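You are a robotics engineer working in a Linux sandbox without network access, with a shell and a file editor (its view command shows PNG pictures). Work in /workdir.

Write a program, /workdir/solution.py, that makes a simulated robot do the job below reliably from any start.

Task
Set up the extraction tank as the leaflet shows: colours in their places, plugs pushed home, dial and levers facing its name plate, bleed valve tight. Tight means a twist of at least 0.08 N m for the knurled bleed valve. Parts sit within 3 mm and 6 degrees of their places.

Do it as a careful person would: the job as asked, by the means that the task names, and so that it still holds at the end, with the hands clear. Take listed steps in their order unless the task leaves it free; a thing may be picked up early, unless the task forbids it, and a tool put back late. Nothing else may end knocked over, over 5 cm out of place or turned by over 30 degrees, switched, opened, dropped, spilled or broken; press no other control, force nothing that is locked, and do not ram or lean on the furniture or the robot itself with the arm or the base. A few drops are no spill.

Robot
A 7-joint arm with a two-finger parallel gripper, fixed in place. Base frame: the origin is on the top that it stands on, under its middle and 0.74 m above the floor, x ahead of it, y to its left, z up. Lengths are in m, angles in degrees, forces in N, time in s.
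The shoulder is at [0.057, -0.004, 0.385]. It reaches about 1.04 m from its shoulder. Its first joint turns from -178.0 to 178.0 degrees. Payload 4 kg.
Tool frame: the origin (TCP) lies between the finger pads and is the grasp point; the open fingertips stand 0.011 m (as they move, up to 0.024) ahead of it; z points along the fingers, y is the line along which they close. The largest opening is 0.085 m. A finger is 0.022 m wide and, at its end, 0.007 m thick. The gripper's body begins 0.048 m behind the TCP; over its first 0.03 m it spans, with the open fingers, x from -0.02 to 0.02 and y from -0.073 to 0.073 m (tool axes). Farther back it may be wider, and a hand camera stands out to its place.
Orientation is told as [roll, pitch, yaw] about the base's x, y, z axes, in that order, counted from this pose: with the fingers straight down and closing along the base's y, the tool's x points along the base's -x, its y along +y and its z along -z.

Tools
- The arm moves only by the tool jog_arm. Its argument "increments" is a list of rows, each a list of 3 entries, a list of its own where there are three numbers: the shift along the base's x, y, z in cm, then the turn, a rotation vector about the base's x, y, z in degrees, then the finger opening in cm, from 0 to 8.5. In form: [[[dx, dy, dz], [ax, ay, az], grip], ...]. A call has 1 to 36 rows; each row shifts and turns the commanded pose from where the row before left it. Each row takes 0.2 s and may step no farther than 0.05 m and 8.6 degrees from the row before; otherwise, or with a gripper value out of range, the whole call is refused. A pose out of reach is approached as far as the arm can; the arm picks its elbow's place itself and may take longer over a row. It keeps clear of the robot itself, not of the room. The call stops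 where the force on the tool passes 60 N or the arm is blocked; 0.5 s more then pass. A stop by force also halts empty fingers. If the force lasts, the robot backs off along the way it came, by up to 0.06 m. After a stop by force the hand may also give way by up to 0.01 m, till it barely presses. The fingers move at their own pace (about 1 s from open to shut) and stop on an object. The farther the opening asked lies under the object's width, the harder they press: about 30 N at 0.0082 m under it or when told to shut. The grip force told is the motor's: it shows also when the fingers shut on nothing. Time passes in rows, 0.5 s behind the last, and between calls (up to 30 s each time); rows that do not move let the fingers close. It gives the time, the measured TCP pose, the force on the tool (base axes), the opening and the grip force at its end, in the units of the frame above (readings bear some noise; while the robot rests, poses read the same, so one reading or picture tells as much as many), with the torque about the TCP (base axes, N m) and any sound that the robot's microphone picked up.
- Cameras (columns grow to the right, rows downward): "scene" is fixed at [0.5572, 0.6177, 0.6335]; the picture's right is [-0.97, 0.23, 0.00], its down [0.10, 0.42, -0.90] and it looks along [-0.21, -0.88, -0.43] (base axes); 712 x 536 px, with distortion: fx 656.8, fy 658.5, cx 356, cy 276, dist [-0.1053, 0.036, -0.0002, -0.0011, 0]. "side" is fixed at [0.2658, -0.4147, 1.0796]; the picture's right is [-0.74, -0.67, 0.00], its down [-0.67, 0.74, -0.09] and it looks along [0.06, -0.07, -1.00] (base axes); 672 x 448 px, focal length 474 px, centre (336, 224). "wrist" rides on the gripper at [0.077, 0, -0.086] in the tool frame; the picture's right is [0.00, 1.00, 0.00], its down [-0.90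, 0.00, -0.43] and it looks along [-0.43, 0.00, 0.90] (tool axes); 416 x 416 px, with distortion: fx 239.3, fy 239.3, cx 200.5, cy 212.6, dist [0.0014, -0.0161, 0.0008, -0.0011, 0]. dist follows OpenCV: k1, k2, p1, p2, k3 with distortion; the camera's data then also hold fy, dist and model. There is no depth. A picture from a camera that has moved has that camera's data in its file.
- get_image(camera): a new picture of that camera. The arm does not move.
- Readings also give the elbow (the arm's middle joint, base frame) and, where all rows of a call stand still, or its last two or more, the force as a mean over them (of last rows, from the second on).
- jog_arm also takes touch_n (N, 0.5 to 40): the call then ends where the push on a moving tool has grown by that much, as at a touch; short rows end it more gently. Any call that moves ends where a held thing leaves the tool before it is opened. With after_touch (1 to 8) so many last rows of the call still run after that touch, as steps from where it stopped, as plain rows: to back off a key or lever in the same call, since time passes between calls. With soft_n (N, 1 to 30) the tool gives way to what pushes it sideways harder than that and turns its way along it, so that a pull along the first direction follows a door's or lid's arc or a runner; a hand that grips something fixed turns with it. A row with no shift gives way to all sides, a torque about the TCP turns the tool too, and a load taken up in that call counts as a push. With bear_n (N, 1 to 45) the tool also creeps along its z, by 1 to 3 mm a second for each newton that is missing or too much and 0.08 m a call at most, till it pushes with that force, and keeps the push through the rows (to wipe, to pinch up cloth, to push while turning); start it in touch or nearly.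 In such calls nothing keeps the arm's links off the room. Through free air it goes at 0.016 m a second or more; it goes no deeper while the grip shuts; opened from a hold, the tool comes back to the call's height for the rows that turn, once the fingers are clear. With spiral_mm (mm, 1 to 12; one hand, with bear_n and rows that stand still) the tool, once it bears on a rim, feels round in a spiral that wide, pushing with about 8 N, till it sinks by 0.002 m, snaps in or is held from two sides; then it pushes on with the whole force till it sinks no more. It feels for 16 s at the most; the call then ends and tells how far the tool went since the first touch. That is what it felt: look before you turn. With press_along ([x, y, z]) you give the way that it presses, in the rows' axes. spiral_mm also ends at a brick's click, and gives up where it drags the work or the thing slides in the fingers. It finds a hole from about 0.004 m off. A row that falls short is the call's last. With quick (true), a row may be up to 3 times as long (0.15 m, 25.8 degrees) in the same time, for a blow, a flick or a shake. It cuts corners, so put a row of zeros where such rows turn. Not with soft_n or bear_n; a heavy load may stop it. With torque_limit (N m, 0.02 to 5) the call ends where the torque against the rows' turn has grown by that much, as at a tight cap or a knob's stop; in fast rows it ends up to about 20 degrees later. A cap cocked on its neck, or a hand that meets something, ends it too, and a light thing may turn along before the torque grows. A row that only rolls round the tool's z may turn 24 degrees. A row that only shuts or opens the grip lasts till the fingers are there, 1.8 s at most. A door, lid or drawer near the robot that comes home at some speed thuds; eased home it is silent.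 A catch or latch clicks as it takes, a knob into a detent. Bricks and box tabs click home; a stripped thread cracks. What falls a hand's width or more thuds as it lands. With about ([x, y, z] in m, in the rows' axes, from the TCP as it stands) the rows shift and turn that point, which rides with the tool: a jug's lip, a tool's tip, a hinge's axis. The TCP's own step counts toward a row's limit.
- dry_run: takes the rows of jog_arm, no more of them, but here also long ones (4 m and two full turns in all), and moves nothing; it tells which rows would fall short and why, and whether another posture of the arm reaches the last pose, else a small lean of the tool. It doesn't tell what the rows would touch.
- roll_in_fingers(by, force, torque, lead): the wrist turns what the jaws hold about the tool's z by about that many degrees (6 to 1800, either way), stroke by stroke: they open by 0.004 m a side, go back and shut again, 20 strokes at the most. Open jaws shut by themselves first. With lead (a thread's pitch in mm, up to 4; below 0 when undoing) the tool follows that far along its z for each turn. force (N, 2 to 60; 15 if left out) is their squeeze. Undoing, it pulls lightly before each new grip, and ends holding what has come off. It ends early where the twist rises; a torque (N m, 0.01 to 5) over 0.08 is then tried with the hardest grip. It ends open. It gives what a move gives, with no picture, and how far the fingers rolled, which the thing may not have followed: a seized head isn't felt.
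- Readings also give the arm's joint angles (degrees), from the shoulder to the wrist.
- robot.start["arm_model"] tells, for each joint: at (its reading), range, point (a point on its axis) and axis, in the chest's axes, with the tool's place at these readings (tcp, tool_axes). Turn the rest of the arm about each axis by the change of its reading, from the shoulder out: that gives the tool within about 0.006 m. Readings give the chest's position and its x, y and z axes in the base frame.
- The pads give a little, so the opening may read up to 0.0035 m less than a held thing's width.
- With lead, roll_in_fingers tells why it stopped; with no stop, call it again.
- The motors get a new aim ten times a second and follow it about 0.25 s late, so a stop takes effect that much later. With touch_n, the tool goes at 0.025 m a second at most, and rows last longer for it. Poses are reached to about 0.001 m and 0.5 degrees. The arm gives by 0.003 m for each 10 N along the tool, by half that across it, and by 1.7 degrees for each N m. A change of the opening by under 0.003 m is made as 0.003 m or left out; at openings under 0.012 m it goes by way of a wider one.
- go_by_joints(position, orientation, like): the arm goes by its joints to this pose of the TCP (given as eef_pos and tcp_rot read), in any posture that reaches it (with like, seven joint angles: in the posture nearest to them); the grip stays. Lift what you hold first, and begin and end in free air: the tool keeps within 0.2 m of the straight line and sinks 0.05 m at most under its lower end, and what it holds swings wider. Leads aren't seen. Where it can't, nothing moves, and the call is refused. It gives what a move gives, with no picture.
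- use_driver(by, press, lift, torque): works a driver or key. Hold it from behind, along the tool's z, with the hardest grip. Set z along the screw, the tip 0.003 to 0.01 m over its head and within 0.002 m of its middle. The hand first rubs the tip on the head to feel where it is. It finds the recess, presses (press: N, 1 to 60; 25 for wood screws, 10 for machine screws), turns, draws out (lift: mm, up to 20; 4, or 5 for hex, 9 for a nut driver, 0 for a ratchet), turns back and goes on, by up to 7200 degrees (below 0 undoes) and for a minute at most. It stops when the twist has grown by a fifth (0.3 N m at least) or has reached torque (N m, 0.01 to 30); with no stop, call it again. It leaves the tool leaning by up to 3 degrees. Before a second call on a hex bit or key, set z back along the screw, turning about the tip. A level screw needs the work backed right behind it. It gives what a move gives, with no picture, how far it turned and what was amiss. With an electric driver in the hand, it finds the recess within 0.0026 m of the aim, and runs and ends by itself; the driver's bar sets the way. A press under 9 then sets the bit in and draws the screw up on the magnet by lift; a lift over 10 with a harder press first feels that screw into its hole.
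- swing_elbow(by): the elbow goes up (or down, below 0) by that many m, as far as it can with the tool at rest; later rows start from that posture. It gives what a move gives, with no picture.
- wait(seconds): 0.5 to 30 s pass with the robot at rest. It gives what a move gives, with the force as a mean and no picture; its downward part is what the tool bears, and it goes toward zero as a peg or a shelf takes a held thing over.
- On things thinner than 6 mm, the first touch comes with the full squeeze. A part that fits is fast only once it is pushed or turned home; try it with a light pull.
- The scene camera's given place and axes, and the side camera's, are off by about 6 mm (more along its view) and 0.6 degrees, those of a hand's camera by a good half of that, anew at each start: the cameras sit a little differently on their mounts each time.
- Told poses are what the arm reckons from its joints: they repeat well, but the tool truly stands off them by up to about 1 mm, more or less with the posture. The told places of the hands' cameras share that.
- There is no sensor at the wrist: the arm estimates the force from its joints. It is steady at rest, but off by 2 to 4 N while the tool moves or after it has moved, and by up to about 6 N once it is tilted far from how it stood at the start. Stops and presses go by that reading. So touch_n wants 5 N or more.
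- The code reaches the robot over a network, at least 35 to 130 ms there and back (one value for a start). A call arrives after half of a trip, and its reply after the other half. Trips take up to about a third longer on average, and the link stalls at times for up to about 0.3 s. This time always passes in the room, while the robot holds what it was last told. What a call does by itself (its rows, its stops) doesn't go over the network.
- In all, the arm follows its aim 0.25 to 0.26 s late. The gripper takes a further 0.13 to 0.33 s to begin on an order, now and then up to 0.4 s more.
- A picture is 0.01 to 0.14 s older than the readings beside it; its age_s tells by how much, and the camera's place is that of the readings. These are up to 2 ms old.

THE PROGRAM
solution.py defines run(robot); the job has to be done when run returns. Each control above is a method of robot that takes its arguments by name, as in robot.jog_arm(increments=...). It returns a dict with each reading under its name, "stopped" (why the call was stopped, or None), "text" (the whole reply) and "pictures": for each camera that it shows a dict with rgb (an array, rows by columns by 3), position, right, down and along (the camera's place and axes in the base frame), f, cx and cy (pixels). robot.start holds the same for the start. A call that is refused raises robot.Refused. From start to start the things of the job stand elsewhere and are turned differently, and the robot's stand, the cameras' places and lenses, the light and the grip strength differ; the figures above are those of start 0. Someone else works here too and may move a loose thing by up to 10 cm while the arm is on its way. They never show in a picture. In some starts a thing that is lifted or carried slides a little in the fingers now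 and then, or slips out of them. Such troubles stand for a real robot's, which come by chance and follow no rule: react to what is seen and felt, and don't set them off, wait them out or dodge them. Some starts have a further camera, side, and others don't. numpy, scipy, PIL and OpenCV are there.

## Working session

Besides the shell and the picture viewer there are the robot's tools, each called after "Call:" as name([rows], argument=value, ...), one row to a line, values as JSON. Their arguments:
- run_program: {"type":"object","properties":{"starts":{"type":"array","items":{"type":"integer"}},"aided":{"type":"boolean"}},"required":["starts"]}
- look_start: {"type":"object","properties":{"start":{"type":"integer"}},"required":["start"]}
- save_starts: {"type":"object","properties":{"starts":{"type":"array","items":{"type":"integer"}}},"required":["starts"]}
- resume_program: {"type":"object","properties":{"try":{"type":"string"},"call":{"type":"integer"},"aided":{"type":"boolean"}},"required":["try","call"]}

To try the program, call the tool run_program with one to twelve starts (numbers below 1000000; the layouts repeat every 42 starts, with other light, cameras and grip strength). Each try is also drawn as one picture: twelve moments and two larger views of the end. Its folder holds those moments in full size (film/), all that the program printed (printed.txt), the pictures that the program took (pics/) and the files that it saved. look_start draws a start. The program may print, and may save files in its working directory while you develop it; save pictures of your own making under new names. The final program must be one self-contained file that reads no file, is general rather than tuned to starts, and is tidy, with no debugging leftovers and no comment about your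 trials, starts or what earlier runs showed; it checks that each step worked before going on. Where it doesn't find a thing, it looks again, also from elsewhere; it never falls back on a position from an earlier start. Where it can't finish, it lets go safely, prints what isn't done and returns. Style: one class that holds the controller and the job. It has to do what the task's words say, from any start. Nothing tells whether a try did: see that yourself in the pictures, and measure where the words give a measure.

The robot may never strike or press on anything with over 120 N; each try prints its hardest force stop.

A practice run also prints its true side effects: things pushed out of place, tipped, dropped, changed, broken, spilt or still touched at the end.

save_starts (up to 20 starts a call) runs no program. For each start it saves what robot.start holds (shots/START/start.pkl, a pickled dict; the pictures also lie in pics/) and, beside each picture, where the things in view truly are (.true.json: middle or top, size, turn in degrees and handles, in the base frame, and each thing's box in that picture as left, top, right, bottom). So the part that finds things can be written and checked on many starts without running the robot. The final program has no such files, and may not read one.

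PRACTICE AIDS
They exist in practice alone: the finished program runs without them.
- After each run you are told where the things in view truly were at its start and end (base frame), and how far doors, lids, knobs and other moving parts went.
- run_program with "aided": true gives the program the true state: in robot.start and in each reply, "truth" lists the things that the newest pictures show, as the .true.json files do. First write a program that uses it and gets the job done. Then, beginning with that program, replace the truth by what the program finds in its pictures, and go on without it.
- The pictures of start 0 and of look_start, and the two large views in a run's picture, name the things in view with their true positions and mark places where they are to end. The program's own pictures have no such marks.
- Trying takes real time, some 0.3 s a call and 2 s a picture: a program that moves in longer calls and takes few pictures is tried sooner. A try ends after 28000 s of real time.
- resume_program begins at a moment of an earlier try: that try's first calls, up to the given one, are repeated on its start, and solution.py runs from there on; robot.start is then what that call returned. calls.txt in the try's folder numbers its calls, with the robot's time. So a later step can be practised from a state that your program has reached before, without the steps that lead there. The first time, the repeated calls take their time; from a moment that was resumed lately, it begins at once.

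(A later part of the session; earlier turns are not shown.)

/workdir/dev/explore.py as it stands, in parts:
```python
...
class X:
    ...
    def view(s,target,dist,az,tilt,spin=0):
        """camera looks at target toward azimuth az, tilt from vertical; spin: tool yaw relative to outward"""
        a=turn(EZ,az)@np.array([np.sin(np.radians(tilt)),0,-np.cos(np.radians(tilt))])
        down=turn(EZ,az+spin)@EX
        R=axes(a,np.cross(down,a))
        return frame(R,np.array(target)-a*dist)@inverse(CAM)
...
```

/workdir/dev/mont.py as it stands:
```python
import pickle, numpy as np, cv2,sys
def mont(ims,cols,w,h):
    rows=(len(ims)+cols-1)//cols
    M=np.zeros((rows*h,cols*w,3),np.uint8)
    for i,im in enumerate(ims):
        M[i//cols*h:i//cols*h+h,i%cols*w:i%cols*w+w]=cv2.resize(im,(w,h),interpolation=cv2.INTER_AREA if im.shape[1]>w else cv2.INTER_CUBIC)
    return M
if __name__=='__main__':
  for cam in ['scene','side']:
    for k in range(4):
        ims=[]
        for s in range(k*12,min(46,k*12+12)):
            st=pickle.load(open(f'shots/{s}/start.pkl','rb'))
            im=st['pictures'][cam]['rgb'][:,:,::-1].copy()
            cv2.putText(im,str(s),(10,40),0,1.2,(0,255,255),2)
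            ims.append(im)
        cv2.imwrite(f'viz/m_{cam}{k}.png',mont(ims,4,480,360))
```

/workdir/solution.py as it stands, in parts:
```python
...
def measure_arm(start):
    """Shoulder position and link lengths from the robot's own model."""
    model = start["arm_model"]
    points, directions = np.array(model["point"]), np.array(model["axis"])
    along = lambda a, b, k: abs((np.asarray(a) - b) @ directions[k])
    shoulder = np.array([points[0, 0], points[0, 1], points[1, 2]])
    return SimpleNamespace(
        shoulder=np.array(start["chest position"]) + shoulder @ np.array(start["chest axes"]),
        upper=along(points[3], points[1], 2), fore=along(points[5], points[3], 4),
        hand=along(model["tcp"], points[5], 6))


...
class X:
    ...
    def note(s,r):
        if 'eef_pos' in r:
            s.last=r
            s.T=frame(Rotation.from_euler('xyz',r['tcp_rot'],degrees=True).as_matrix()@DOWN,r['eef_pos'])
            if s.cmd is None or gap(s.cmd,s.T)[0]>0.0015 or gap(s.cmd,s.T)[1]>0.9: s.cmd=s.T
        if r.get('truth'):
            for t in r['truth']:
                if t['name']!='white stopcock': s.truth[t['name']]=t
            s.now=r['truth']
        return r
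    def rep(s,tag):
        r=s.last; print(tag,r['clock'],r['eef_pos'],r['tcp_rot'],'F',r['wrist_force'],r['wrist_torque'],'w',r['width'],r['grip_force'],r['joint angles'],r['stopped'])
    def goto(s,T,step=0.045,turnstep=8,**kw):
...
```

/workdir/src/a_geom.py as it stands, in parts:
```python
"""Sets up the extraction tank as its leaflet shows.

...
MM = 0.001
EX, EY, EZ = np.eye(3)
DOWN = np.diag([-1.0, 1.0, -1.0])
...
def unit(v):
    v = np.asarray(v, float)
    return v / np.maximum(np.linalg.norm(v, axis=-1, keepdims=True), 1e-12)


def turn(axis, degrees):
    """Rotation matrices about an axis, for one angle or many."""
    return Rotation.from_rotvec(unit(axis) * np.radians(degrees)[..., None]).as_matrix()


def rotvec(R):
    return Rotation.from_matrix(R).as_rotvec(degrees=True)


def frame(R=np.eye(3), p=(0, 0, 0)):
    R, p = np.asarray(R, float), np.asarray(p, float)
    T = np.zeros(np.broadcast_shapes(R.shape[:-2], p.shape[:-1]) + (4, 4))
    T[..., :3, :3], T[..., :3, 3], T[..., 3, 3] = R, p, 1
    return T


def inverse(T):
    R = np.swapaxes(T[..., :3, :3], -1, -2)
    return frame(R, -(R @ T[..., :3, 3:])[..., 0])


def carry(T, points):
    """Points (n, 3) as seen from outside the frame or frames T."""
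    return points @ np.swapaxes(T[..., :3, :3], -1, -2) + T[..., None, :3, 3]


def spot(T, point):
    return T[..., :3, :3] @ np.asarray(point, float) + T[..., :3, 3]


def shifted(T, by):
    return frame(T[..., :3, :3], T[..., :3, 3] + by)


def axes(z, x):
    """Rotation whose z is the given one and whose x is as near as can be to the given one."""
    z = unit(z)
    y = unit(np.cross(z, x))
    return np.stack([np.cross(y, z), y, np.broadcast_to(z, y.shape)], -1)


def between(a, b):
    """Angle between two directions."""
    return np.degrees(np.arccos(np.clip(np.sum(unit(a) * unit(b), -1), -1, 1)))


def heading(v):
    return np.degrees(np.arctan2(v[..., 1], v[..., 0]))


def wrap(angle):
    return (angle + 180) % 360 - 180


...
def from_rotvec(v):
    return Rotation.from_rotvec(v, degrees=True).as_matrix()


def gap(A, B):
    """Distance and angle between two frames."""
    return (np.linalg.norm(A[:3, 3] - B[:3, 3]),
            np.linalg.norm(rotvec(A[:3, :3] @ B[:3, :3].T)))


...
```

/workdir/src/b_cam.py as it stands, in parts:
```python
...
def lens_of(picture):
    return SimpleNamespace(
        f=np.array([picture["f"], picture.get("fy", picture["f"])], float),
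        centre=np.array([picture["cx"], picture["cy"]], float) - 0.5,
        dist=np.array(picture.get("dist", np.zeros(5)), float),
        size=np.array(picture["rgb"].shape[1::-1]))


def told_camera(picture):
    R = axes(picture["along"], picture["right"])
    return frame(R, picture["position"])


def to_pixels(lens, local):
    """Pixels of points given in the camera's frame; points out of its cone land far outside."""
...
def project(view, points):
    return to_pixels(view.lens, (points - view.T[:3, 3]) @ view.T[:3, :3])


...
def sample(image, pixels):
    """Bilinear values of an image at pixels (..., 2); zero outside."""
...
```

View /workdir/viz/a.png

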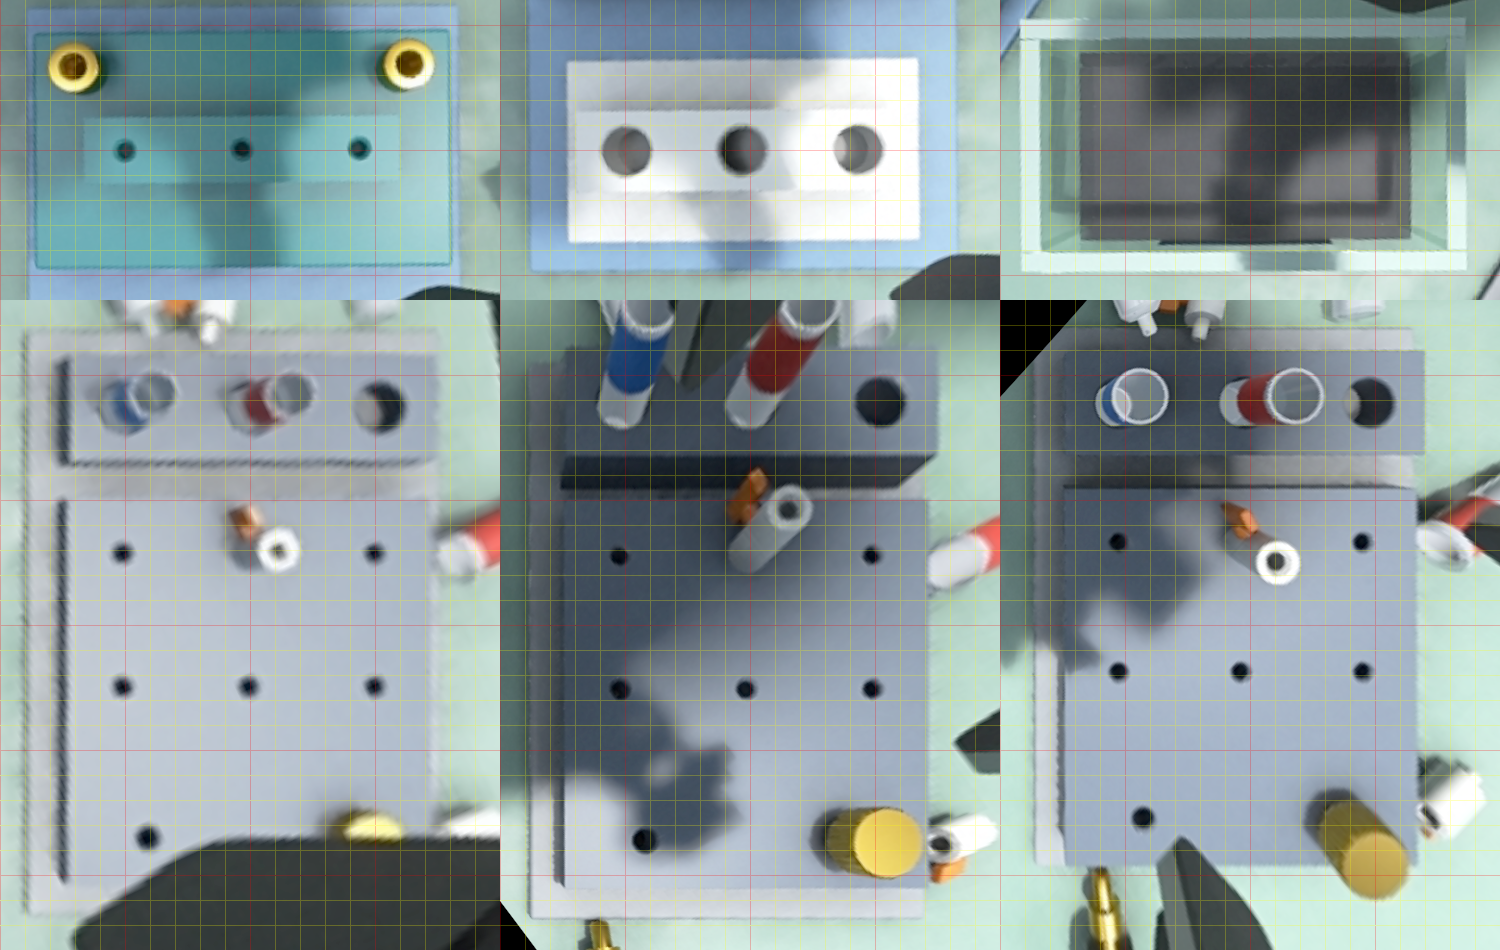

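```bash
cd /workdir; cat > src/a_shape.py <<'E'

# ---------------------------------------------------------------- shapes (mm)

def box_lines(b):
    x0, x1, y0, y1, z0, z1 = b
    ring = [(x0, y0), (x1, y0), (x1, y1), (x0, y1)]
    lines = [((*ring[k], z), (*ring[k - 1], z)) for z in (z1, z0) for k in range(4)]
    return lines + [((*c, z0), (*c, z1)) for c in ring]


def across(axis):
    a = unit(np.cross(axis, EX if abs(axis[0]) < 0.9 else EY))
    return a, np.cross(axis, a)


def stations(a, b, pitch):
    a, b = np.asarray(a, float), np.asarray(b, float)
    n = max(1, round(np.linalg.norm(b - a) / pitch))
    return a + (np.arange(n)[:, None] + 0.5) / n * (b - a)


def post(r, z0, z1, x=0, y=0):
    return (x, y, z0), (x, y, z1), r


def shape(boxes=(), rods=(), rings=(), lines=(), glass=(), pitch=1.5, **facts):
    """A body made of boxes and rods, with further rings and lines drawn on it."""
    rods = [(np.array(a, float), np.array(b, float), r) for a, b, r in rods]
    rings = [(np.array(c[:3], float), np.array(c[4] if len(c) > 4 else EZ, float), c[3]) for c in rings]
    rings += [(end, unit(b - a), r) for a, b, r in rods for end in (a, b)]
    points, tangents, round_ = [], [], []
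    for a, b in list(lines) + [line for box in boxes for line in box_lines(box)]:
        points.append(stations(a, b, pitch))
        tangents.append(np.tile(unit(np.subtract(b, a)), (len(points[-1]), 1)))
        round_.append(np.zeros(len(points[-1]), bool))
    for centre, axis, r in rings:
        angle = stations([0], [2 * np.pi], min(pitch, 2.0) / r)
        a, b = across(axis)
        points.append(centre + r * (np.cos(angle) * a + np.sin(angle) * b))
        tangents.append(np.cos(angle) * b - np.sin(angle) * a)
        round_.append(np.ones(len(angle), bool))
    metres = lambda group: np.array(group, float).reshape(-1, 3, 2) * MM
    return SimpleNamespace(
        points=np.concatenate(points) * MM, tangents=np.concatenate(tangents), pitch=pitch * MM,
        boxes=metres(boxes), glass=metres(glass), rods=[(a * MM, b * MM, r * MM) for a, b, r in rods],
        **facts)


def blocked(body, points, eye, skin=0.3 * MM):
    """Which points the body hides from the eye (all in the body's frame)."""
    d = eye - points
    d = np.where(np.abs(d) < 1e-9, 1e-9, d)
    hit = np.zeros(len(points), bool)
    for box in body.boxes:
        t0, t1 = (box[:, 0] + skin - points) / d, (box[:, 1] - skin - points) / d
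        hit |= np.maximum(np.minimum(t0, t1).max(1), 0) < np.minimum(np.maximum(t0, t1).min(1), 1)
    for a, b, r in body.rods:
        axis, length = unit(b - a), np.linalg.norm(b - a)
        h, dh = (points - a) @ axis, d @ axis + 1e-12
        o, e = points - a - h[:, None] * axis, d - dh[:, None] * axis
        A, B = np.sum(e * e, 1) + 1e-12, np.sum(o * e, 1)
        disc = B * B - A * (np.sum(o * o, 1) - (r - skin) ** 2)
        root = np.sqrt(np.maximum(disc, 0))
        t0, t1 = (skin - h) / dh, (length - skin - h) / dh
        enter = np.maximum(np.maximum((-B - root) / A, np.minimum(t0, t1)), 0)
        hit |= (disc > 0) & (enter < np.minimum(np.minimum((root - B) / A, np.maximum(t0, t1)), 1))
    return hit


def outline(body, eye):
    """Points and tangents of all edges of the body, with the flanks of its rods as seen from the eye."""
    points, tangents = [body.points], [body.tangents]
    for a, b, r in body.rods:
        axis = unit(b - a)
        out = eye - a - ((eye - a) @ axis) * axis
        c = min(r / (np.linalg.norm(out) + 1e-9), 1)
        line = stations(a, b, min(body.pitch, 1.5 * MM))
        for sign in (-1, 1):
            points.append(line + r * (c * unit(out) + sign * np.sqrt(1 - c * c) * np.cross(axis, unit(out))))
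            tangents.append(np.tile(axis, (len(line), 1)))
    return np.concatenate(points), np.concatenate(tangents)


def distance_to(body, points):
    """Signed distance of points (..., 3) from the body, in its frame."""
    best = np.full(points.shape[:-1], 1.0)
    for box in [*body.boxes, *body.glass]:
        q = np.abs(points - box.mean(1)) - (box[:, 1] - box[:, 0]) / 2
        best = np.minimum(best, np.linalg.norm(np.maximum(q, 0), axis=-1) + np.minimum(q.max(-1), 0))
    for a, b, r in body.rods:
        axis, o = unit(b - a), points - (a + b) / 2
        h = o @ axis
        dr = np.sqrt(np.maximum(np.sum(o * o, -1) - h * h, 0)) - r
        dh = np.abs(h) - np.linalg.norm(b - a) / 2
        best = np.minimum(best, np.hypot(np.maximum(dr, 0), np.maximum(dh, 0)) + np.minimum(np.maximum(dr, dh), 0))
    return best


def finger_reach(width):
    """How far the fingertips stand ahead of the TCP at an opening."""
    return np.sqrt(0.0575 ** 2 - (width / 2 - 0.0055) ** 2) - 0.033


def hand_blocks(width):
    """The hand at an opening, as eight-cornered blocks in the tool's frame."""
    w, tip = width / MM / 2, finger_reach(width) / MM
    knee = (min(w + 50, 73), -64 - 0.5 * max(w - 15, 0))
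    side_views = [
        (11, [(w, tip), (w + 7, tip), (w + 7.5, tip - 7), (w, tip - 7)]),
        (11.5, [(w, tip - 7), (w + 11.5, tip - 9), (w + 13, tip - 35), (w, tip - 35)]),
        (14, [(w + 1, tip - 37), (w + 15, tip - 35), (w + 32, tip - 47), (w + 2, tip - 52)]),
        (8, [(w + 18, tip - 52), (w + 32, tip - 47), knee, (knee[0] - 18, knee[1])]),
        (19.5, [(w + 1, tip - 42), (w + 14, tip - 42), (21, -78), (6, -78)]),
        (15, [(30, -76), knee, (knee[0] - 5, knee[1] - 20), (30, -96)])]
    blocks = [[(x, s * y, z) for x in (-half, half) for y, z in quad]
              for half, quad in side_views for s in (-1, 1)]
    profiles = [
        (23, [(-15, -48), (15, -48), (15, -75), (-15, -75)]),
        (38, [(-20, -72), (20, -72), (38, -100), (-38, -100)]),
        (19, [(-55, -79), (-28, -79), (-28, -126), (-55, -126)]),
        (23, [(62, -97), (89, -82), (102, -106), (74, -124)]),
        (12, [(36, -116), (66, -102), (74, -118), (36, -134)]),
        (46, [(36, -124), (80, -124), (80, -178), (36, -178)])]
    blocks += [[(x, y, z) for y in (-half, half) for x, z in quad] for half, quad in profiles]
    return np.array(blocks) * MM

E
cat > src/b_fit.py <<'E'

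# ---------------------------------------------------------------- fitting shapes to pictures

def hand_mask(lens, mount, width):
    """Pixels that the hand leaves free."""
    free = np.ones(lens.size[::-1], np.uint8)
    for block in hand_blocks(width)[:14]:
        local = carry(inverse(mount), block)
        local[:, 2] = np.maximum(local[:, 2], 0.02)
        corners = np.clip(local[:, :2] / local[:, 2:] * lens.f + lens.centre, -3000, 3000)
        cv2.fillConvexPoly(free, cv2.convexHull(corners.round().astype(np.int32)), 0)
    free[[0, -1]] = free[:, [0, -1]] = 0
    return cv2.erode(free, np.ones((5, 5), np.uint8))


def visible(view, thing, others, points):
    """Which points (in the thing's frame) the view shows."""
    eye, world = view.T[:3, 3], carry(thing.T, points)
    local = (world - eye) @ view.T[:3, :3]
    seen = (local[:, 2] > 0.03) & (sample(view.free, to_pixels(view.lens, local)) > 0) & (world[:, 2] > -3 * MM)
    for other in [thing, *others]:
        if seen.any():
            back = inverse(other.T)
            seen[seen] = ~blocked(other.body, carry(back, world[seen]), spot(back, eye))
    return seen


def nearest_edges(view, world, tangents, reach):
    """Searches across projected edges for the picture's own: offsets, normals and strengths."""
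    uv = project(view, world)
    t = project(view, world + tangents * MM) - uv
    foreshortened = np.linalg.norm(t, axis=1) / (view.lens.f[0] * MM / np.linalg.norm(world - view.T[:3, 3], axis=1))
    t = unit(t)
    n = t[:, ::-1] * [-1, 1]
    s = np.arange(-reach - 1.5, reach + 1.6, 0.5)
    line = uv[:, None] + s[:, None] * n[:, None]
    profile = sum(sample(view.image, line + k * t[:, None]) for k in (-0.8, 0, 0.8)) / 3
    step = profile[:, 3:] - profile[:, :-3]
    grey = step.mean(2)
    slope = np.sqrt(grey ** 2 + 4 * np.mean((step - grey[..., None]) ** 2, 2))
    slope /= profile.mean((1, 2))[:, None] + 25
    s = s[2:-2] - 0.25 + 0.5 * 0
    s = (np.arange(slope.shape[1]) * 0.5 - reach - 0.75)[1:-1]
    left, mid, right = slope[:, :-2], slope[:, 1:-1], slope[:, 2:]
    merit = np.minimum(mid, 0.35) ** 0.7 * np.exp(-(s / reach) ** 2) * ((mid >= left) & (mid > right))
    merit *= sample(view.free, line[:, 3:3 + len(s)]) > 0
    i, k = np.arange(len(uv)), merit.argmax(1)
    curve = np.minimum(left[i, k] - 2 * mid[i, k] + right[i, k], -1e-6)
    offset = s[k] + np.clip(0.25 * (left[i, k] - right[i, k]) / curve, -0.25, 0.25)
    strength = np.clip((mid[i, k] - 0.025) / 0.1, 0, 1) * (merit[i, k] > 0)
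    return offset, n, strength, np.clip(foreshortened, 0, 1)


def edge_rows(view, thing, others, reach):
    """Edge offsets of a thing in one view, and how they change with its pose and the camera's."""
    points, tangents = outline(thing.body, spot(inverse(thing.T), view.T[:3, 3]))
    seen = visible(view, thing, others, points)
    world = carry(thing.T, points[seen])
    offset, n, strength, share = nearest_edges(view, world, tangents[seen] @ thing.T[:3, :3].T, reach)
    local = (world - view.T[:3, 3]) @ view.T[:3, :3]
    m = np.c_[n, -np.sum(n * local[:, :2], 1) / local[:, 2]] * view.lens.f[0] / local[:, 2:]
    outer = m @ view.T[:3, :3].T
    return SimpleNamespace(offset=offset, strength=strength, share=share, seen=seen, normal=outer,
                           by_pose=np.c_[outer, np.cross(world - thing.T[:3, 3], outer)],
                           by_camera=-np.c_[m, np.cross(local, m)])


def trust(rows, reach):
    return rows.strength * rows.share / (1 + (rows.offset / (0.25 * reach + 0.15)) ** 2)


def nudged(T, step):
    return frame(Rotation.from_rotvec(step[3:]).as_matrix() @ T[:3, :3], T[:3, 3] + step[:3])


def fit(thing, views, others, slack, reaches=(5, 4, 3, 2, 2, 1.5), basis=np.eye(3), anchor=None):
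    """Moves a thing onto its edges in the views.

    slack gives how far it may stray from the anchor: three shifts (mm) and three turns (degrees)
    along the columns of basis. Returns the share of its visible edges that the pictures confirm.
    """
    anchor = thing.T if anchor is None else anchor
    B = np.kron(np.eye(2), basis)
    prior = B @ np.diag(1 / (np.array(slack) * ([MM] * 3 + [np.pi / 180] * 3)) ** 2) @ B.T
    for reach in reaches:
        rows = [edge_rows(view, thing, others, reach) for view in views]
        J, r = np.concatenate([q.by_pose for q in rows]), np.concatenate([q.offset for q in rows])
        w = np.concatenate([trust(q, reach) for q in rows]) / (0.4 * reach) ** 2
        strayed = np.r_[thing.T[:3, 3] - anchor[:3, 3], np.radians(rotvec(thing.T[:3, :3] @ anchor[:3, :3].T))]
        thing.T = nudged(thing.T, np.linalg.solve(J.T @ (J * w[:, None]) + prior, J.T @ (w * r) - prior @ strayed))
    return support(thing, views, others)


def support(thing, views, others):
    rows = [edge_rows(view, thing, others, 2) for view in views]
    found = sum(np.sum(q.share * q.strength * np.exp(-(q.offset / 0.9) ** 2)) for q in rows)
    return found / (sum(q.share.sum() for q in rows) + 10)

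E
sed -i '/s = s\[2:-2\] - 0.25/d' src/b_fit.py
cat > dev/lib.py <<'E'
import pickle,sys,glob,os,time
for f in sorted(glob.glob('/workdir/src/[a-c]*.py')):
    exec(compile(open(f).read(),f,'exec'))
np.set_printoptions(precision=4,suppress=True,linewidth=200)
sys.path.insert(0,'/workdir/dev')
from mont import mont
CAM=frame(axes([-0.4301,0,0.9027],[0,1,0]),[0.077,0,-0.087])
def rawview(s):
    p=s['pic']; v=SimpleNamespace(lens=lens_of(p),T=told_camera(p),rgb=p['rgb'],image=cv2.GaussianBlur(p['rgb'].astype(np.float32),(0,0),0.5))
    v.told=v.T; v.tool=frame(Rotation.from_euler('xyz',s['rot'],degrees=True).as_matrix()@DOWN,s['eef'])
    v.free=hand_mask(v.lens,CAM,s.get('width',0.085)); return v
def overlay(v,things,centre=None,half=None,size=480,mask=False,gamma=0.7):
    im=(255*(v.rgb[:,:,::-1]/255.)**gamma).astype(np.uint8)
    if centre is None: c=(v.lens.size-1)/2; half=max(v.lens.size)/2
    else: c=project(v,np.array(centre)[None])[0]
    k=size/(2*half); M=np.array([[k,0,size/2-k*c[0]],[0,k,size/2-k*c[1]]])
    im=cv2.warpAffine(im,M,(size,size),flags=cv2.INTER_CUBIC)
    if mask:
        m=cv2.warpAffine(v.free,M,(size,size)); cv2.drawContours(im,cv2.findContours(m,cv2.RETR_LIST,cv2.CHAIN_APPROX_NONE)[0],-1,(255,0,0),1)
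    for t in things:
        P,_=outline(t.body,spot(inverse(t.T),v.T[:3,3])); P=P[visible(v,t,[o for o in things if o is not t],P)]
        for u in project(v,carry(t.T,P))@M[:,:2].T+M[:,2]:
            cv2.circle(im,(int(u[0]*8),int(u[1]*8)),6 if k>2 else 3,(255,0,255),-1,cv2.LINE_AA,3)
    return im
E
cat > dev/dims.py <<'E'
exec(open('/workdir/dev/lib.py').read())
def calib(items,views,dims,free,iters=(6,5,4,3,3,2,2,1.5,1.5,1.5),delta=None,he=True,verbose=True):
    """items: (maker, thing, slack, view indexes)"""
    delta=np.eye(4) if delta is None else delta
    nI=len(items); nV=len(views); keys=list(free); jit=np.zeros((nV,6))
    N=6+6*nI+len(keys)+6*nV
    anchors=[it[1].T for it in items]
    for reach in iters:
        for v,j in zip(views,jit): v.T=nudged(v.told@delta,j)
        for mk,t,_,_ in items: t.body=mk(dims)
        H=np.zeros((N,N)); g=np.zeros(N); res=[]
        for i,(mk,t,sl,vi) in enumerate(items):
            alt={}
            for k in keys:
                for e in (0.02,-0.02):
                    b=mk({**dims,k:dims[k]+e})
                    if len(outline(b,np.ones(3))[0])==len(outline(t.body,np.ones(3))[0]): alt[k]=(b,e); break
            for j in vi:
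                v=views[j]; q=edge_rows(v,t,[o[1] for o in items if o[1] is not t],reach)
                if len(q.offset)==0: continue
                eye=spot(inverse(t.T),v.T[:3,3]); P0=outline(t.body,eye)[0][q.seen]
                J=np.zeros((len(P0),N)); J[:,:6]=q.by_camera*he; J[:,6+6*i:12+6*i]=q.by_pose
                for n,k in enumerate(keys):
                    if k in alt:
                        d=(outline(alt[k][0],eye)[0][q.seen]-P0)/alt[k][1]@t.T[:3,:3].T
                        J[:,6+6*nI+n]=np.sum(d*q.normal,1)
                B=np.kron(np.eye(2),v.T[:3,:3]); o=6+6*nI+len(keys)+6*j
                J[:,o:o+6]=q.by_camera@B.T
                w=trust(q,reach)/(0.4*reach)**2
                H+=J.T@(J*w[:,None]); g+=J.T@(w*q.offset); res.append(np.c_[q.offset,w])
            pr=1/(np.array(sl)*([MM]*3+[np.pi/180]*3))**2
            st=np.r_[t.T[:3,3]-anchors[i][:3,3],np.radians(rotvec(t.T[:3,:3]@anchors[i][:3,:3].T))]
            H[6+6*i:12+6*i,6+6*i:12+6*i]+=np.diag(pr); g[6+6*i:12+6*i]-=pr*st
        H[:6,:6]+=np.diag([1/.003**2]*3+[1/.01**2]*3)
        for n in range(len(keys)): H[6+6*nI+n,6+6*nI+n]+=1/2**2
        o=6+6*nI+len(keys); pj=np.tile([1/.0004**2]*3+[1/.001**2]*3,nV)
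        H[o:,o:]+=np.diag(pj); g[o:]-=pj*jit.ravel()
        x=np.linalg.solve(H,g)
        delta=delta@nudged(np.eye(4),x[:6]); jit+=x[o:].reshape(-1,6)
        for i,it in enumerate(items): it[1].T=nudged(it[1].T,x[6+6*i:12+6*i])
        for n,k in enumerate(keys): dims[k]+=x[6+6*nI+n]
    res=np.concatenate(res); sd=np.sqrt(np.diag(np.linalg.inv(H)))
    if verbose:
        print('rms',np.sqrt(np.average(res[:,0]**2,weights=res[:,1])),'delta',delta[:3,3]/MM,rotvec(delta[:3,:3]),'sd',sd[:3]/MM)
        print({k:(round(float(dims[k]),1),round(float(sd[6+6*nI+n]),1)) for n,k in enumerate(keys)})
    for v,j in zip(views,jit): v.T=nudged(v.told@delta,j); v.jit=j
    return delta
def rect(hx,hy,z): return box_lines((-hx,hx,-hy,hy,z,z))[:4]
def tank(d): return shape(boxes=[(-d['tx'],d['tx'],-d['ty'],d['ty'],0,d['tf']),(-d['nx'],d['nx'],-d['ty']-1,-d['ty'],d['n0'],d['n1'])],lines=rect(d['tx'],d['ty'],d['th'])+rect(d['ix'],d['iy'],d['th']),pitch=4)
def rack(d): return shape(boxes=[(-d['rx'],d['rx'],-d['ry'],d['ry'],0,d['rp']),(-d['rbx'],d['rbx'],-d['rby'],d['rby'],d['rp'],d['rh'])],rings=[(k*d['rs'],0,d['rh'],d['rr']) for k in(-1,0,1)],pitch=4)
def lid(d): return shape(boxes=[(-d['lx'],d['lx'],-d['ly'],d['ly'],d['l0'],d['l1']),(-d['lbx'],d['lbx'],-d['lby'],d['lby'],d['l1'],d['lh'])],rods=[post(d['gr'],d['l1'],d['gh'],-d['gx'],d['gy']),post(d['vr'],d['l1'],d['vh'],d['vx'],d['vy'])],rings=[(k*d['ls'],0,d['lh'],d['lr']) for k in(-1,0,1)]+[(-d['gx'],d['gy'],d['gh'],d['gi']),(d['vx'],d['vy'],d['vh'],d['vi'])],pitch=4)
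def board(d): return shape(boxes=[(-d['bx'],d['bx'],-d['by'],d['by'],0,d['bp']),(-d['px'],d['px'],d['p0'],d['p1'],d['bp'],d['ph']),(-d['hx'],d['hx'],d['h0'],d['h1'],d['bp'],d['hh'])],rings=[(k*d['bs'],d['y1'],d['ph'],d['br']) for k in(-1,0,1)]+[(k*d['bs'],d['y2'],d['ph'],d['br']) for k in(-1,0,1)]+[(k*d['bs'],d['y3'],d['hh'],d['hr']) for k in(-1,0,1)]+[(-d['x4'],d['y4'],d['ph'],d['r4'])],pitch=4)
D=dict(tx=88,ty=50,tf=6,th=72,ix=80,iy=42,nx=45,n0=3,n1=17,rx=79,ry=41,rp=4,rbx=66,rby=16,rh=30,rs=46,rr=9.7,
 lx=88,ly=50,l0=8,l1=16,lbx=63,lby=13,lh=28,gr=10,gh=30,gx=68,gy=34,vr=10,vh=30,vx=68,vy=34,ls=47,lr=4,gi=5,vi=5,
 bx=85,by=120,bp=6,px=73,p0=-105,p1=50,ph=20,hx=73,h0=64,h1=106,hh=24,bs=50,y1=28,y2=-25,y3=85,br=3.5,hr=9.8,x4=40,y4=-85,r4=4.5)
if __name__=='__main__':
    S=pickle.load(open('/workdir/runs/007_start21/shots.pkl','rb'))[:21]
    V=[rawview(s) for s in S]
    th=lambda x,y,z,a:SimpleNamespace(T=frame(turn(EZ,a),[x,y,z]))
    sl=[3,3,.05,.02,.02,2]; al=range(len(V))
    items=[(tank,th(.564,-.223,0,167),sl,[0,4,5,6,7,8,9]),(rack,th(.805,-.319,.006,133),sl,[4,5]+list(range(10,21))),(lid,th(.718,-.401,.006,133),sl,[4,5]+list(range(10,21))),(board,th(.407,-.046,0,135),sl,[0,1,2,3,6,8])]
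    dl=calib(items,V,D,[],iters=(6,5,4,3))
    dl=calib(items,V,D,list(D),iters=(4,4,3,3,3,2,2,2,1.5,1.5,1.5),delta=dl)
    for it in items: print(it[1].T[:3,3],heading(it[1].T[:3,0]))
    for v in V[::2]: print(v.jit[:3]/MM,np.degrees(v.jit[3:]),((v.tool@CAM)[:3,3]-v.told[:3,3])/MM)
    T=[it[1] for it in items]
    cv2.imwrite('/workdir/viz/a.png',mont([overlay(V[i],T,T[k].T[:3,3]+[0,0,.02],h,640,True) for i,k,h in[(3,3,170),(5,0,150),(6,0,150),(12,2,110),(13,2,110),(18,1,110)]],3,640,640))
E
python3 dev/dims.py
```

```text
rms 0.6041390084516145 delta [-0.9544  2.9336  0.9481] [0.0215 0.1083 0.0774] sd [0.2068 0.1855 0.1084]
{}
rms 0.25043917669231847 delta [-0.6304  3.8557  3.5368] [ 0.0394  0.0742 -0.046 ] sd [0.1792 0.1519 0.1567]
{'tx': (87.5, 0.1), 'ty': (49.7, 0.0), 'tf': (9.1, 0.2), 'th': (71.5, 0.1), 'ix': (80.0, 0.1), 'iy': (42.1, 0.0), 'nx': (44.8, 0.1), 'n0': (3.2, 0.6), 'n1': (19.3, 0.2), 'rx': (79.3, 0.1), 'ry': (40.8, 0.0), 'rp': (0.1, 0.1), 'rbx': (66.5, 0.1), 'rby': (16.1, 0.0), 'rh': (26.2, 0.1), 'rs': (46.3, 0.1), 'rr': (9.8, 0.0), 'lx': (88.4, 0.1), 'ly': (50.2, 0.0), 'l0': (5.6, 0.2), 'l1': (12.8, 0.1), 'lbx': (62.2, 0.1), 'lby': (13.0, 0.0), 'lh': (27.0, 0.1), 'gr': (9.8, 0.0), 'gh': (26.8, 0.1), 'gx': (66.8, 0.1), 'gy': (33.4, 0.1), 'vr': (9.7, 0.0), 'vh': (27.2, 0.1), 'vx': (66.4, 0.1), 'vy': (33.2, 0.1), 'ls': (46.1, 0.1), 'lr': (3.3, 0.0), 'gi': (5.2, 0.1), 'vi': (5.7, 0.0), 'bx': (84.1, 0.1), 'by': (119.0, 0.1), 'bp': (5.2, 0.1), 'px': (71.8, 0.1), 'p0': (-104.3, 0.1), 'p1': (49.5, 0.1), 'ph': (19.4, 0.1), 'hx': (71.7, 0.1), 'h0': (63.6, 0.1), 'h1': (105.4, 0.1), 'hh': (23.3, 0.1), 'bs': (49.8, 0.1), 'y1': (27.3, 0.1), 'y2': (-25.5, 0.1), 'y3': (84.0, 0.1), 'br': (3.5, 0.0), 'hr': (9.8, 0.0), 'x4': (40.2, 0.1), 'y4': (-85.3, 0.1), 'r4': (4.8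, 0.1)}
[ 0.5626 -0.2237  0.0001] 167.2709876381491
[ 0.8057 -0.32    0.0061] 133.50226882950616
[ 0.7178 -0.4032  0.006 ] 133.53922196960286
[ 0.4052 -0.0472 -0.0001] 135.1797633948408
[ 0.0289  0.1741 -0.266 ] [ 0.064  -0.0186 -0.0226] [ 0.8915  1.188  -0.2823]
[-0.2823  0.5504 -0.1125] [0.0754 0.0334 0.0883] [ 1.2372  1.4647 -0.2176]
[-0.4396  0.2404  0.1255] [-0.0247 -0.0073 -0.0961] [ 0.9988  1.0891 -0.2387]
[-0.4879 -0.5111 -0.2385] [-0.0652  0.0915 -0.006 ] [ 1.3116  0.4831 -0.2607]
[ 0.394  -0.1117 -0.3816] [ 0.0321 -0.0507 -0.0379] [ 1.3659  0.5628 -0.5187]
[ 0.6468 -1.5285  0.2016] [-0.0753 -0.0464 -0.0431] [ 0.6137 -0.4203  0.2742]
[-0.5676  0.0252 -0.7898] [-0.0611  0.1039 -0.018 ] [ 0.096   1.0246 -0.3375]
[-0.1423 -0.0856 -0.569 ] [0.0076 0.038  0.0017] [ 0.7699  1.457  -0.1637]
[ 0.488   0.0452 -0.3606] [ 0.0016  0.0216 -0.0252] [ 0.4814  0.925  -0.1153]
[ 0.758   1.4949 -0.3948] [0.0222 0.015  0.0342] [ 0.8101  1.5471 -0.608 ]
[ 0.3255  0.3299 -0.457 ] [ 0.021   0.0353 -0.0069] [ 0.3989  1.3787 -0.3649]
```

View /workdir/viz/a.png

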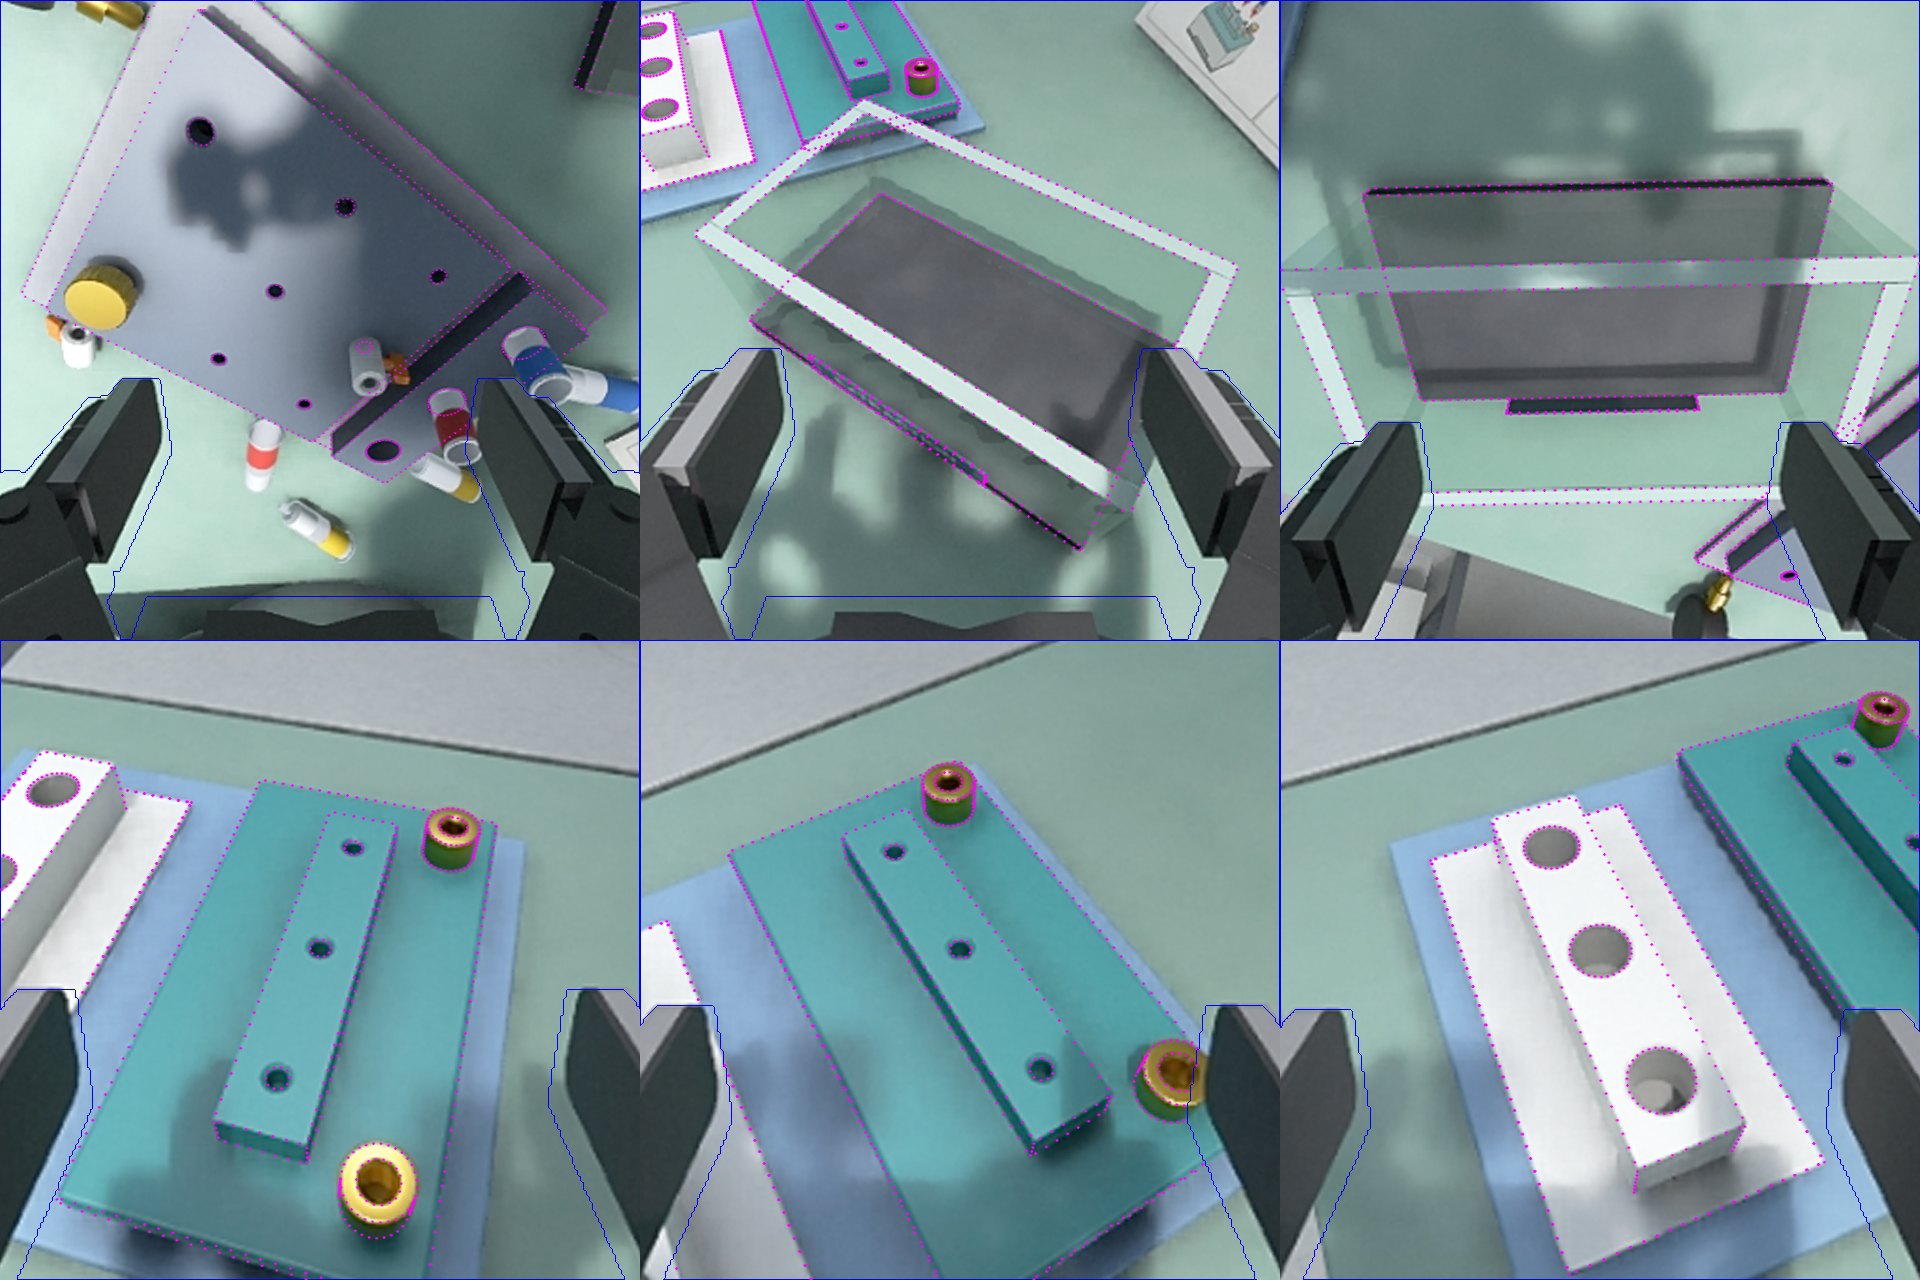

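```bash
cd /workdir; cat > src/c_kin.py <<'E'

# ---------------------------------------------------------------- the arm

def measure_arm(start):
    """Shoulder position, link lengths and joint ranges from the robot's own model."""
    model = start["arm_model"]
    points, directions = np.array(model["point"]), np.array(model["axis"])
    along = lambda a, b, k: abs((np.asarray(a) - b) @ directions[k])
    shoulder = np.array([points[0, 0], points[0, 1], points[1, 2]])
    return SimpleNamespace(
        shoulder=np.array(start["chest position"]) + shoulder @ np.array(start["chest axes"]),
        upper=along(points[3], points[1], 2), fore=along(points[5], points[3], 4),
        hand=along(model["tcp"], points[5], 6), range=np.array(model["range"]))


def forward(arm, q):
    """Elbow, wrist and tool pose for joint angles (n, 7)."""
    R = turn(EZ, q[:, 0]) @ turn(EY, q[:, 1])
    elbow = arm.shoulder + arm.upper * R[:, :, 2]
    R = R @ turn(-EZ, q[:, 2]) @ turn(EY, q[:, 3])
    wrist = elbow + arm.fore * R[:, :, 2]
    R = R @ turn(-EZ, q[:, 4]) @ turn(EY, q[:, 5]) @ turn(-EZ, q[:, 6] + 180)
    return elbow, wrist, frame(R, wrist + arm.hand * R[:, :, 2])


def stretch(arm, T):
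    """Distance from shoulder to wrist at tool poses."""
    return np.linalg.norm(T[..., :3, 3] - arm.hand * T[..., :3, 2] - arm.shoulder, axis=-1)


def in_reach(arm, T):
    d = stretch(arm, T)
    return (d > 0.26) & (d < arm.upper + arm.fore - 0.008)


def postures(arm, T, swings):
    """Joint angles (2 * len(swings), 7) that reach a pose with the elbow swung so far from the top."""
    wrist = T[:3, 3] - arm.hand * T[:3, 2]
    d = np.clip(np.linalg.norm(wrist - arm.shoulder), 0.15, arm.upper + arm.fore - 1e-4)
    u = unit(wrist - arm.shoulder)
    side = unit(np.cross(EZ, u))
    a = np.radians(np.asarray(swings, float))[:, None]
    up = np.cos(a) * np.cross(u, side) + np.sin(a) * side
    foot = (arm.upper ** 2 - arm.fore ** 2 + d ** 2) / (2 * d)
    elbow = arm.shoulder + u * foot + up * np.sqrt(max(arm.upper ** 2 - foot ** 2, 0))
    hinge, upper, fore = np.cross(up, u), unit(elbow - arm.shoulder), unit(wrist - elbow)

    def ball(R, sign):
        """The three angles of a z-y-z joint."""
        first = np.degrees(np.arctan2(sign * R[:, 1, 2], sign * R[:, 0, 2]))
        both = np.degrees(np.arctan2(R[:, 1, 0] - R[:, 0, 1], R[:, 0, 0] + R[:, 1, 1]))
        return first, sign * np.degrees(np.arccos(np.clip(R[:, 2, 2], -1, 1))), wrap(both - first)

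    q1, q2, q3 = ball(axes(upper, np.cross(hinge, upper)), np.where(upper[:, :2] @ u[:2] < 0, -1, 1))
    W = np.swapaxes(axes(fore, np.cross(hinge, fore)), 1, 2) @ T[:3, :3] @ turn(EZ, 180)
    found = []
    for sign in (1, -1):
        q5, q6, q7 = ball(W, sign)
        found.append(np.stack([q1, q2, -q3, between(upper, fore), -q5, q6, -q7], 1))
    return np.concatenate(found)


def hand_balls(width):
    """Points on the hand's surface and balls along its neck: rows of x, y, z, radius."""
    balls = [[0, 0, z, 0.04] for z in np.arange(-0.12, -0.24, -0.02)]
    for k, block in enumerate(hand_blocks(width)):
        pitch = 0.006 if k < 4 else 0.012
        quads = block.reshape(2, 4, 3)[:, [0, 1, 3, 2]].reshape(2, 2, 2, 3)
        sizes = [np.linalg.norm(np.diff(quads, axis=a), axis=-1).max() for a in range(3)]
        weights = [np.linspace([1, 0], [0, 1], int(np.ceil(s / pitch)) + 1) for s in sizes]
        grid = np.einsum("ai,bj,ck,ijkd->abcd", *weights, quads)
        skin = np.ones(grid.shape[:3], bool)
        skin[1:-1, 1:-1, 1:-1] = False
        balls += [[*p, 0] for p in grid[skin]]
    return np.array(balls)


def body_balls(body):
    """Balls and points that stand for a carried body: rows of x, y, z, radius."""
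    points = body.points[::max(1, len(body.points) // 150)]
    return np.c_[points, np.zeros(len(points))]


def arm_balls(arm, q):
    """Balls (n, m, 4) along the links for joint angles (n, 7)."""
    elbow, wrist, tool = forward(arm, q)
    links = [(arm.shoulder + 0 * elbow, elbow, 0.058), (elbow, wrist, 0.055),
             (wrist, spot(tool, [0, 0, -0.24]), 0.052)]
    return np.stack([np.c_[a + s * (b - a), np.full(len(q), r)]
                     for a, b, r in links for s in np.linspace(0.1, 1, 7)], 1)


def clearance(balls, things, table=True):
    """Least distance between each group of balls (n, m, 4) and the things or the table."""
    points, radii = balls[..., :3], balls[..., 3]
    least = points[..., 2] - radii if table else np.ones(radii.shape)
    for thing in things:
        near = np.sum((points - spot(thing.T, thing.body.middle)) ** 2, -1) < (thing.body.size + radii + 0.03) ** 2
        if near.any():
            d = distance_to(thing.body, carry(inverse(thing.T), points[near])) - radii[near]
            least[near] = np.minimum(least[near], d)
    return least.min(-1)


def placed(balls, T):
    """Balls (m, 4) carried by frames (n, 4, 4)."""
    return np.concatenate([carry(T, balls[:, :3]), np.broadcast_to(balls[:, 3:], (len(T), len(balls), 1))], -1)

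E
python3 - <<'E'
import re
s=open('/workdir/src/a_shape.py').read()
s=s.replace('''    return SimpleNamespace(
        points=np.concatenate(points) * MM, tangents=np.concatenate(tangents), pitch=pitch * MM,
''','''    points = np.concatenate(points) * MM
    middle = (points.min(0) + points.max(0)) / 2
    return SimpleNamespace(
        points=points, tangents=np.concatenate(tangents), pitch=pitch * MM,
        middle=middle, size=np.linalg.norm(points - middle, axis=1).max(),
''').replace("points, tangents, round_ = [], [], []","points, tangents = [], []")
s=re.sub(r" *round_.append.*\n","",s)
open('/workdir/src/a_shape.py','w').write(s)
E
cat > dev/explore.py <<'E'
import pickle,time
CAM=frame(axes([-0.4301,0,0.9027],[0,1,0]),[0.077,0,-0.087])
class X:
    def __init__(s,robot):
        s.r=robot; s.grip=8.5; s.shots=[]; s.truth={}; s.arm=measure_arm(robot.start); s.cmd=None
        s.note(robot.start); s.balls=hand_balls(0.085)
    def note(s,r):
        if 'eef_pos' in r:
            s.last=r; s.q=np.array(r['joint angles'])
            s.T=frame(Rotation.from_euler('xyz',r['tcp_rot'],degrees=True).as_matrix()@DOWN,r['eef_pos'])
            if s.cmd is None or gap(s.cmd,s.T)[0]>0.0015 or gap(s.cmd,s.T)[1]>0.9: s.cmd=s.T
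        if r.get('truth'):
            for t in r['truth']:
                if t['name']!='white stopcock': s.truth[t['name']]=t
            s.now=r['truth']
        return r
    def things(s):
        out=[]
        for t in s.truth.values():
            if t['name'] in ('leaflet','extraction tank'):
                h=np.array(t['size'])*500
                out.append(SimpleNamespace(T=frame(turn(EZ,t['yaw']),t['centre']),body=shape(boxes=[(-h[0],h[0],-h[1],h[1],-h[2],h[2])],pitch=30)))
        return out
    def rep(s,tag):
        r=s.last; print(tag,r['clock'],r['eef_pos'],r['tcp_rot'],'w',r['width'],r['grip_force'],r['joint angles'],r['stopped'])
    def line(s,T,step=0.045,turnstep=8,**kw):
        A=s.cmd; rv=rotvec(T[:3,:3]@A[:3,:3].T)
        n=int(max(1,np.ceil(np.linalg.norm(T[:3,3]-A[:3,3])/step),np.ceil(np.linalg.norm(rv)/turnstep)))
        s.cmd=T
        return s.note(s.r.jog_arm(increments=[[list((T[:3,3]-A[:3,3])/n*100),list(rv/n),s.grip]]*n,**kw))
    def go(s,T):
        if not in_reach(s.arm,T): return False
        sw=np.array([0,-12,12,-25,25,-40,40]); Q=postures(s.arm,T,sw)
        ok=np.all((Q>s.arm.range[:,0]+6)&(Q<s.arm.range[:,1]-6),1)
        cost=np.tile(np.abs(sw),2)+0.15*np.abs(Q-s.q).max(1)+0.1*np.abs(Q[:,4])
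        for q in Q[ok][np.argsort(cost[ok])]:
            P=np.linspace(s.q,q,15); tool=forward(s.arm,P)[2]
            c=min(clearance(arm_balls(s.arm,P),s.things()).min(),clearance(placed(s.balls,tool),s.things()).min())
            if c<0.01 or tool[:,2,3].min()<0.095: continue
            t=s.last['clock']
            try: s.cmd=T; s.note(s.r.go_by_joints(position=list(T[:3,3]),orientation=list(Rotation.from_matrix(T[:3,:3]@DOWN).as_euler('xyz',degrees=True)),like=list(q)))
            except s.r.Refused as e: print('refused',e); s.cmd=s.T; continue
            print('go %.1fs dq %.0f'%(s.last['clock']-t,np.abs(P[-1]-P[0]).max()),'qerr',np.round(s.q-q),np.round(gap(s.T,T),4),s.last['stopped']); return True
        return False
    def setgrip(s,g):
        s.grip=g; return s.note(s.r.jog_arm(increments=[[[0,0,0],[0,0,0],g]]))
    def shot(s,tag,cam='wrist'):
        r=s.note(s.r.get_image(camera=cam))
        s.shots.append(dict(tag=tag,cam=cam,pic=r['pictures'][cam],truth=r.get('truth'),eef=s.last['eef_pos'],rot=s.last['tcp_rot'],width=s.last['width'],q=s.q))
        return r
    def save(s):
        pickle.dump(s.shots,open('shots.pkl','wb'))
    def view(s,target,dist,az,tilt,spin=0):
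        a=turn(EZ,az)@np.array([np.sin(np.radians(tilt)),0,-np.cos(np.radians(tilt))])
        down=turn(EZ,az+spin)@EX
        R=axes(a,np.cross(down,a))
        return frame(R,np.array(target)-a*dist)@inverse(CAM)
E
cat src/a_geom.py src/a_shape.py src/c_kin.py dev/explore.py > solution.py; cat >> solution.py <<'E'
def run(robot):
    x=X(robot)
    x.line(shifted(x.cmd,[0,0,0.40-x.cmd[2,3]]))
    x.go(x.view([0.5,-0.2,0],0.5,-20,0,180)); x.shot('over'); x.shot('scene','scene')
    x.go(x.view([0.25,0.0,0],0.5,0,0,180)); x.shot('base')
    for name in ['cartridge board','extraction tank','teal tank lid','white tube rack']:
        t=x.truth.get(name)
        c=np.array(t['centre']); az=heading(c-x.arm.shoulder)
        cands=[(0.3,az,0,180),(0.22,az,0,180),(0.22,az,20,180),(0.22,az+45,30,180),(0.22,az-45,30,180),(0.22,az+100,30,0),(0.22,az-100,30,0),(0.22,az+180,30,0),(0.22,az,30,0),(0.22,az,10,90),(0.22,az,10,-90)]
        for d,a,tilt,spin in cands:
            T=x.view(c,d,a,tilt,spin); T[2,3]=max(T[2,3],0.13)
            if x.go(T):
                x.shot(name); e=np.array(x.last['eef_pos']); x.note(robot.wait(seconds=0.5)); print('   moved',np.round(x.last['eef_pos']-e,4)); x.shot(name+' 2')
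    x.save()
E
```

```text
(no output)
```

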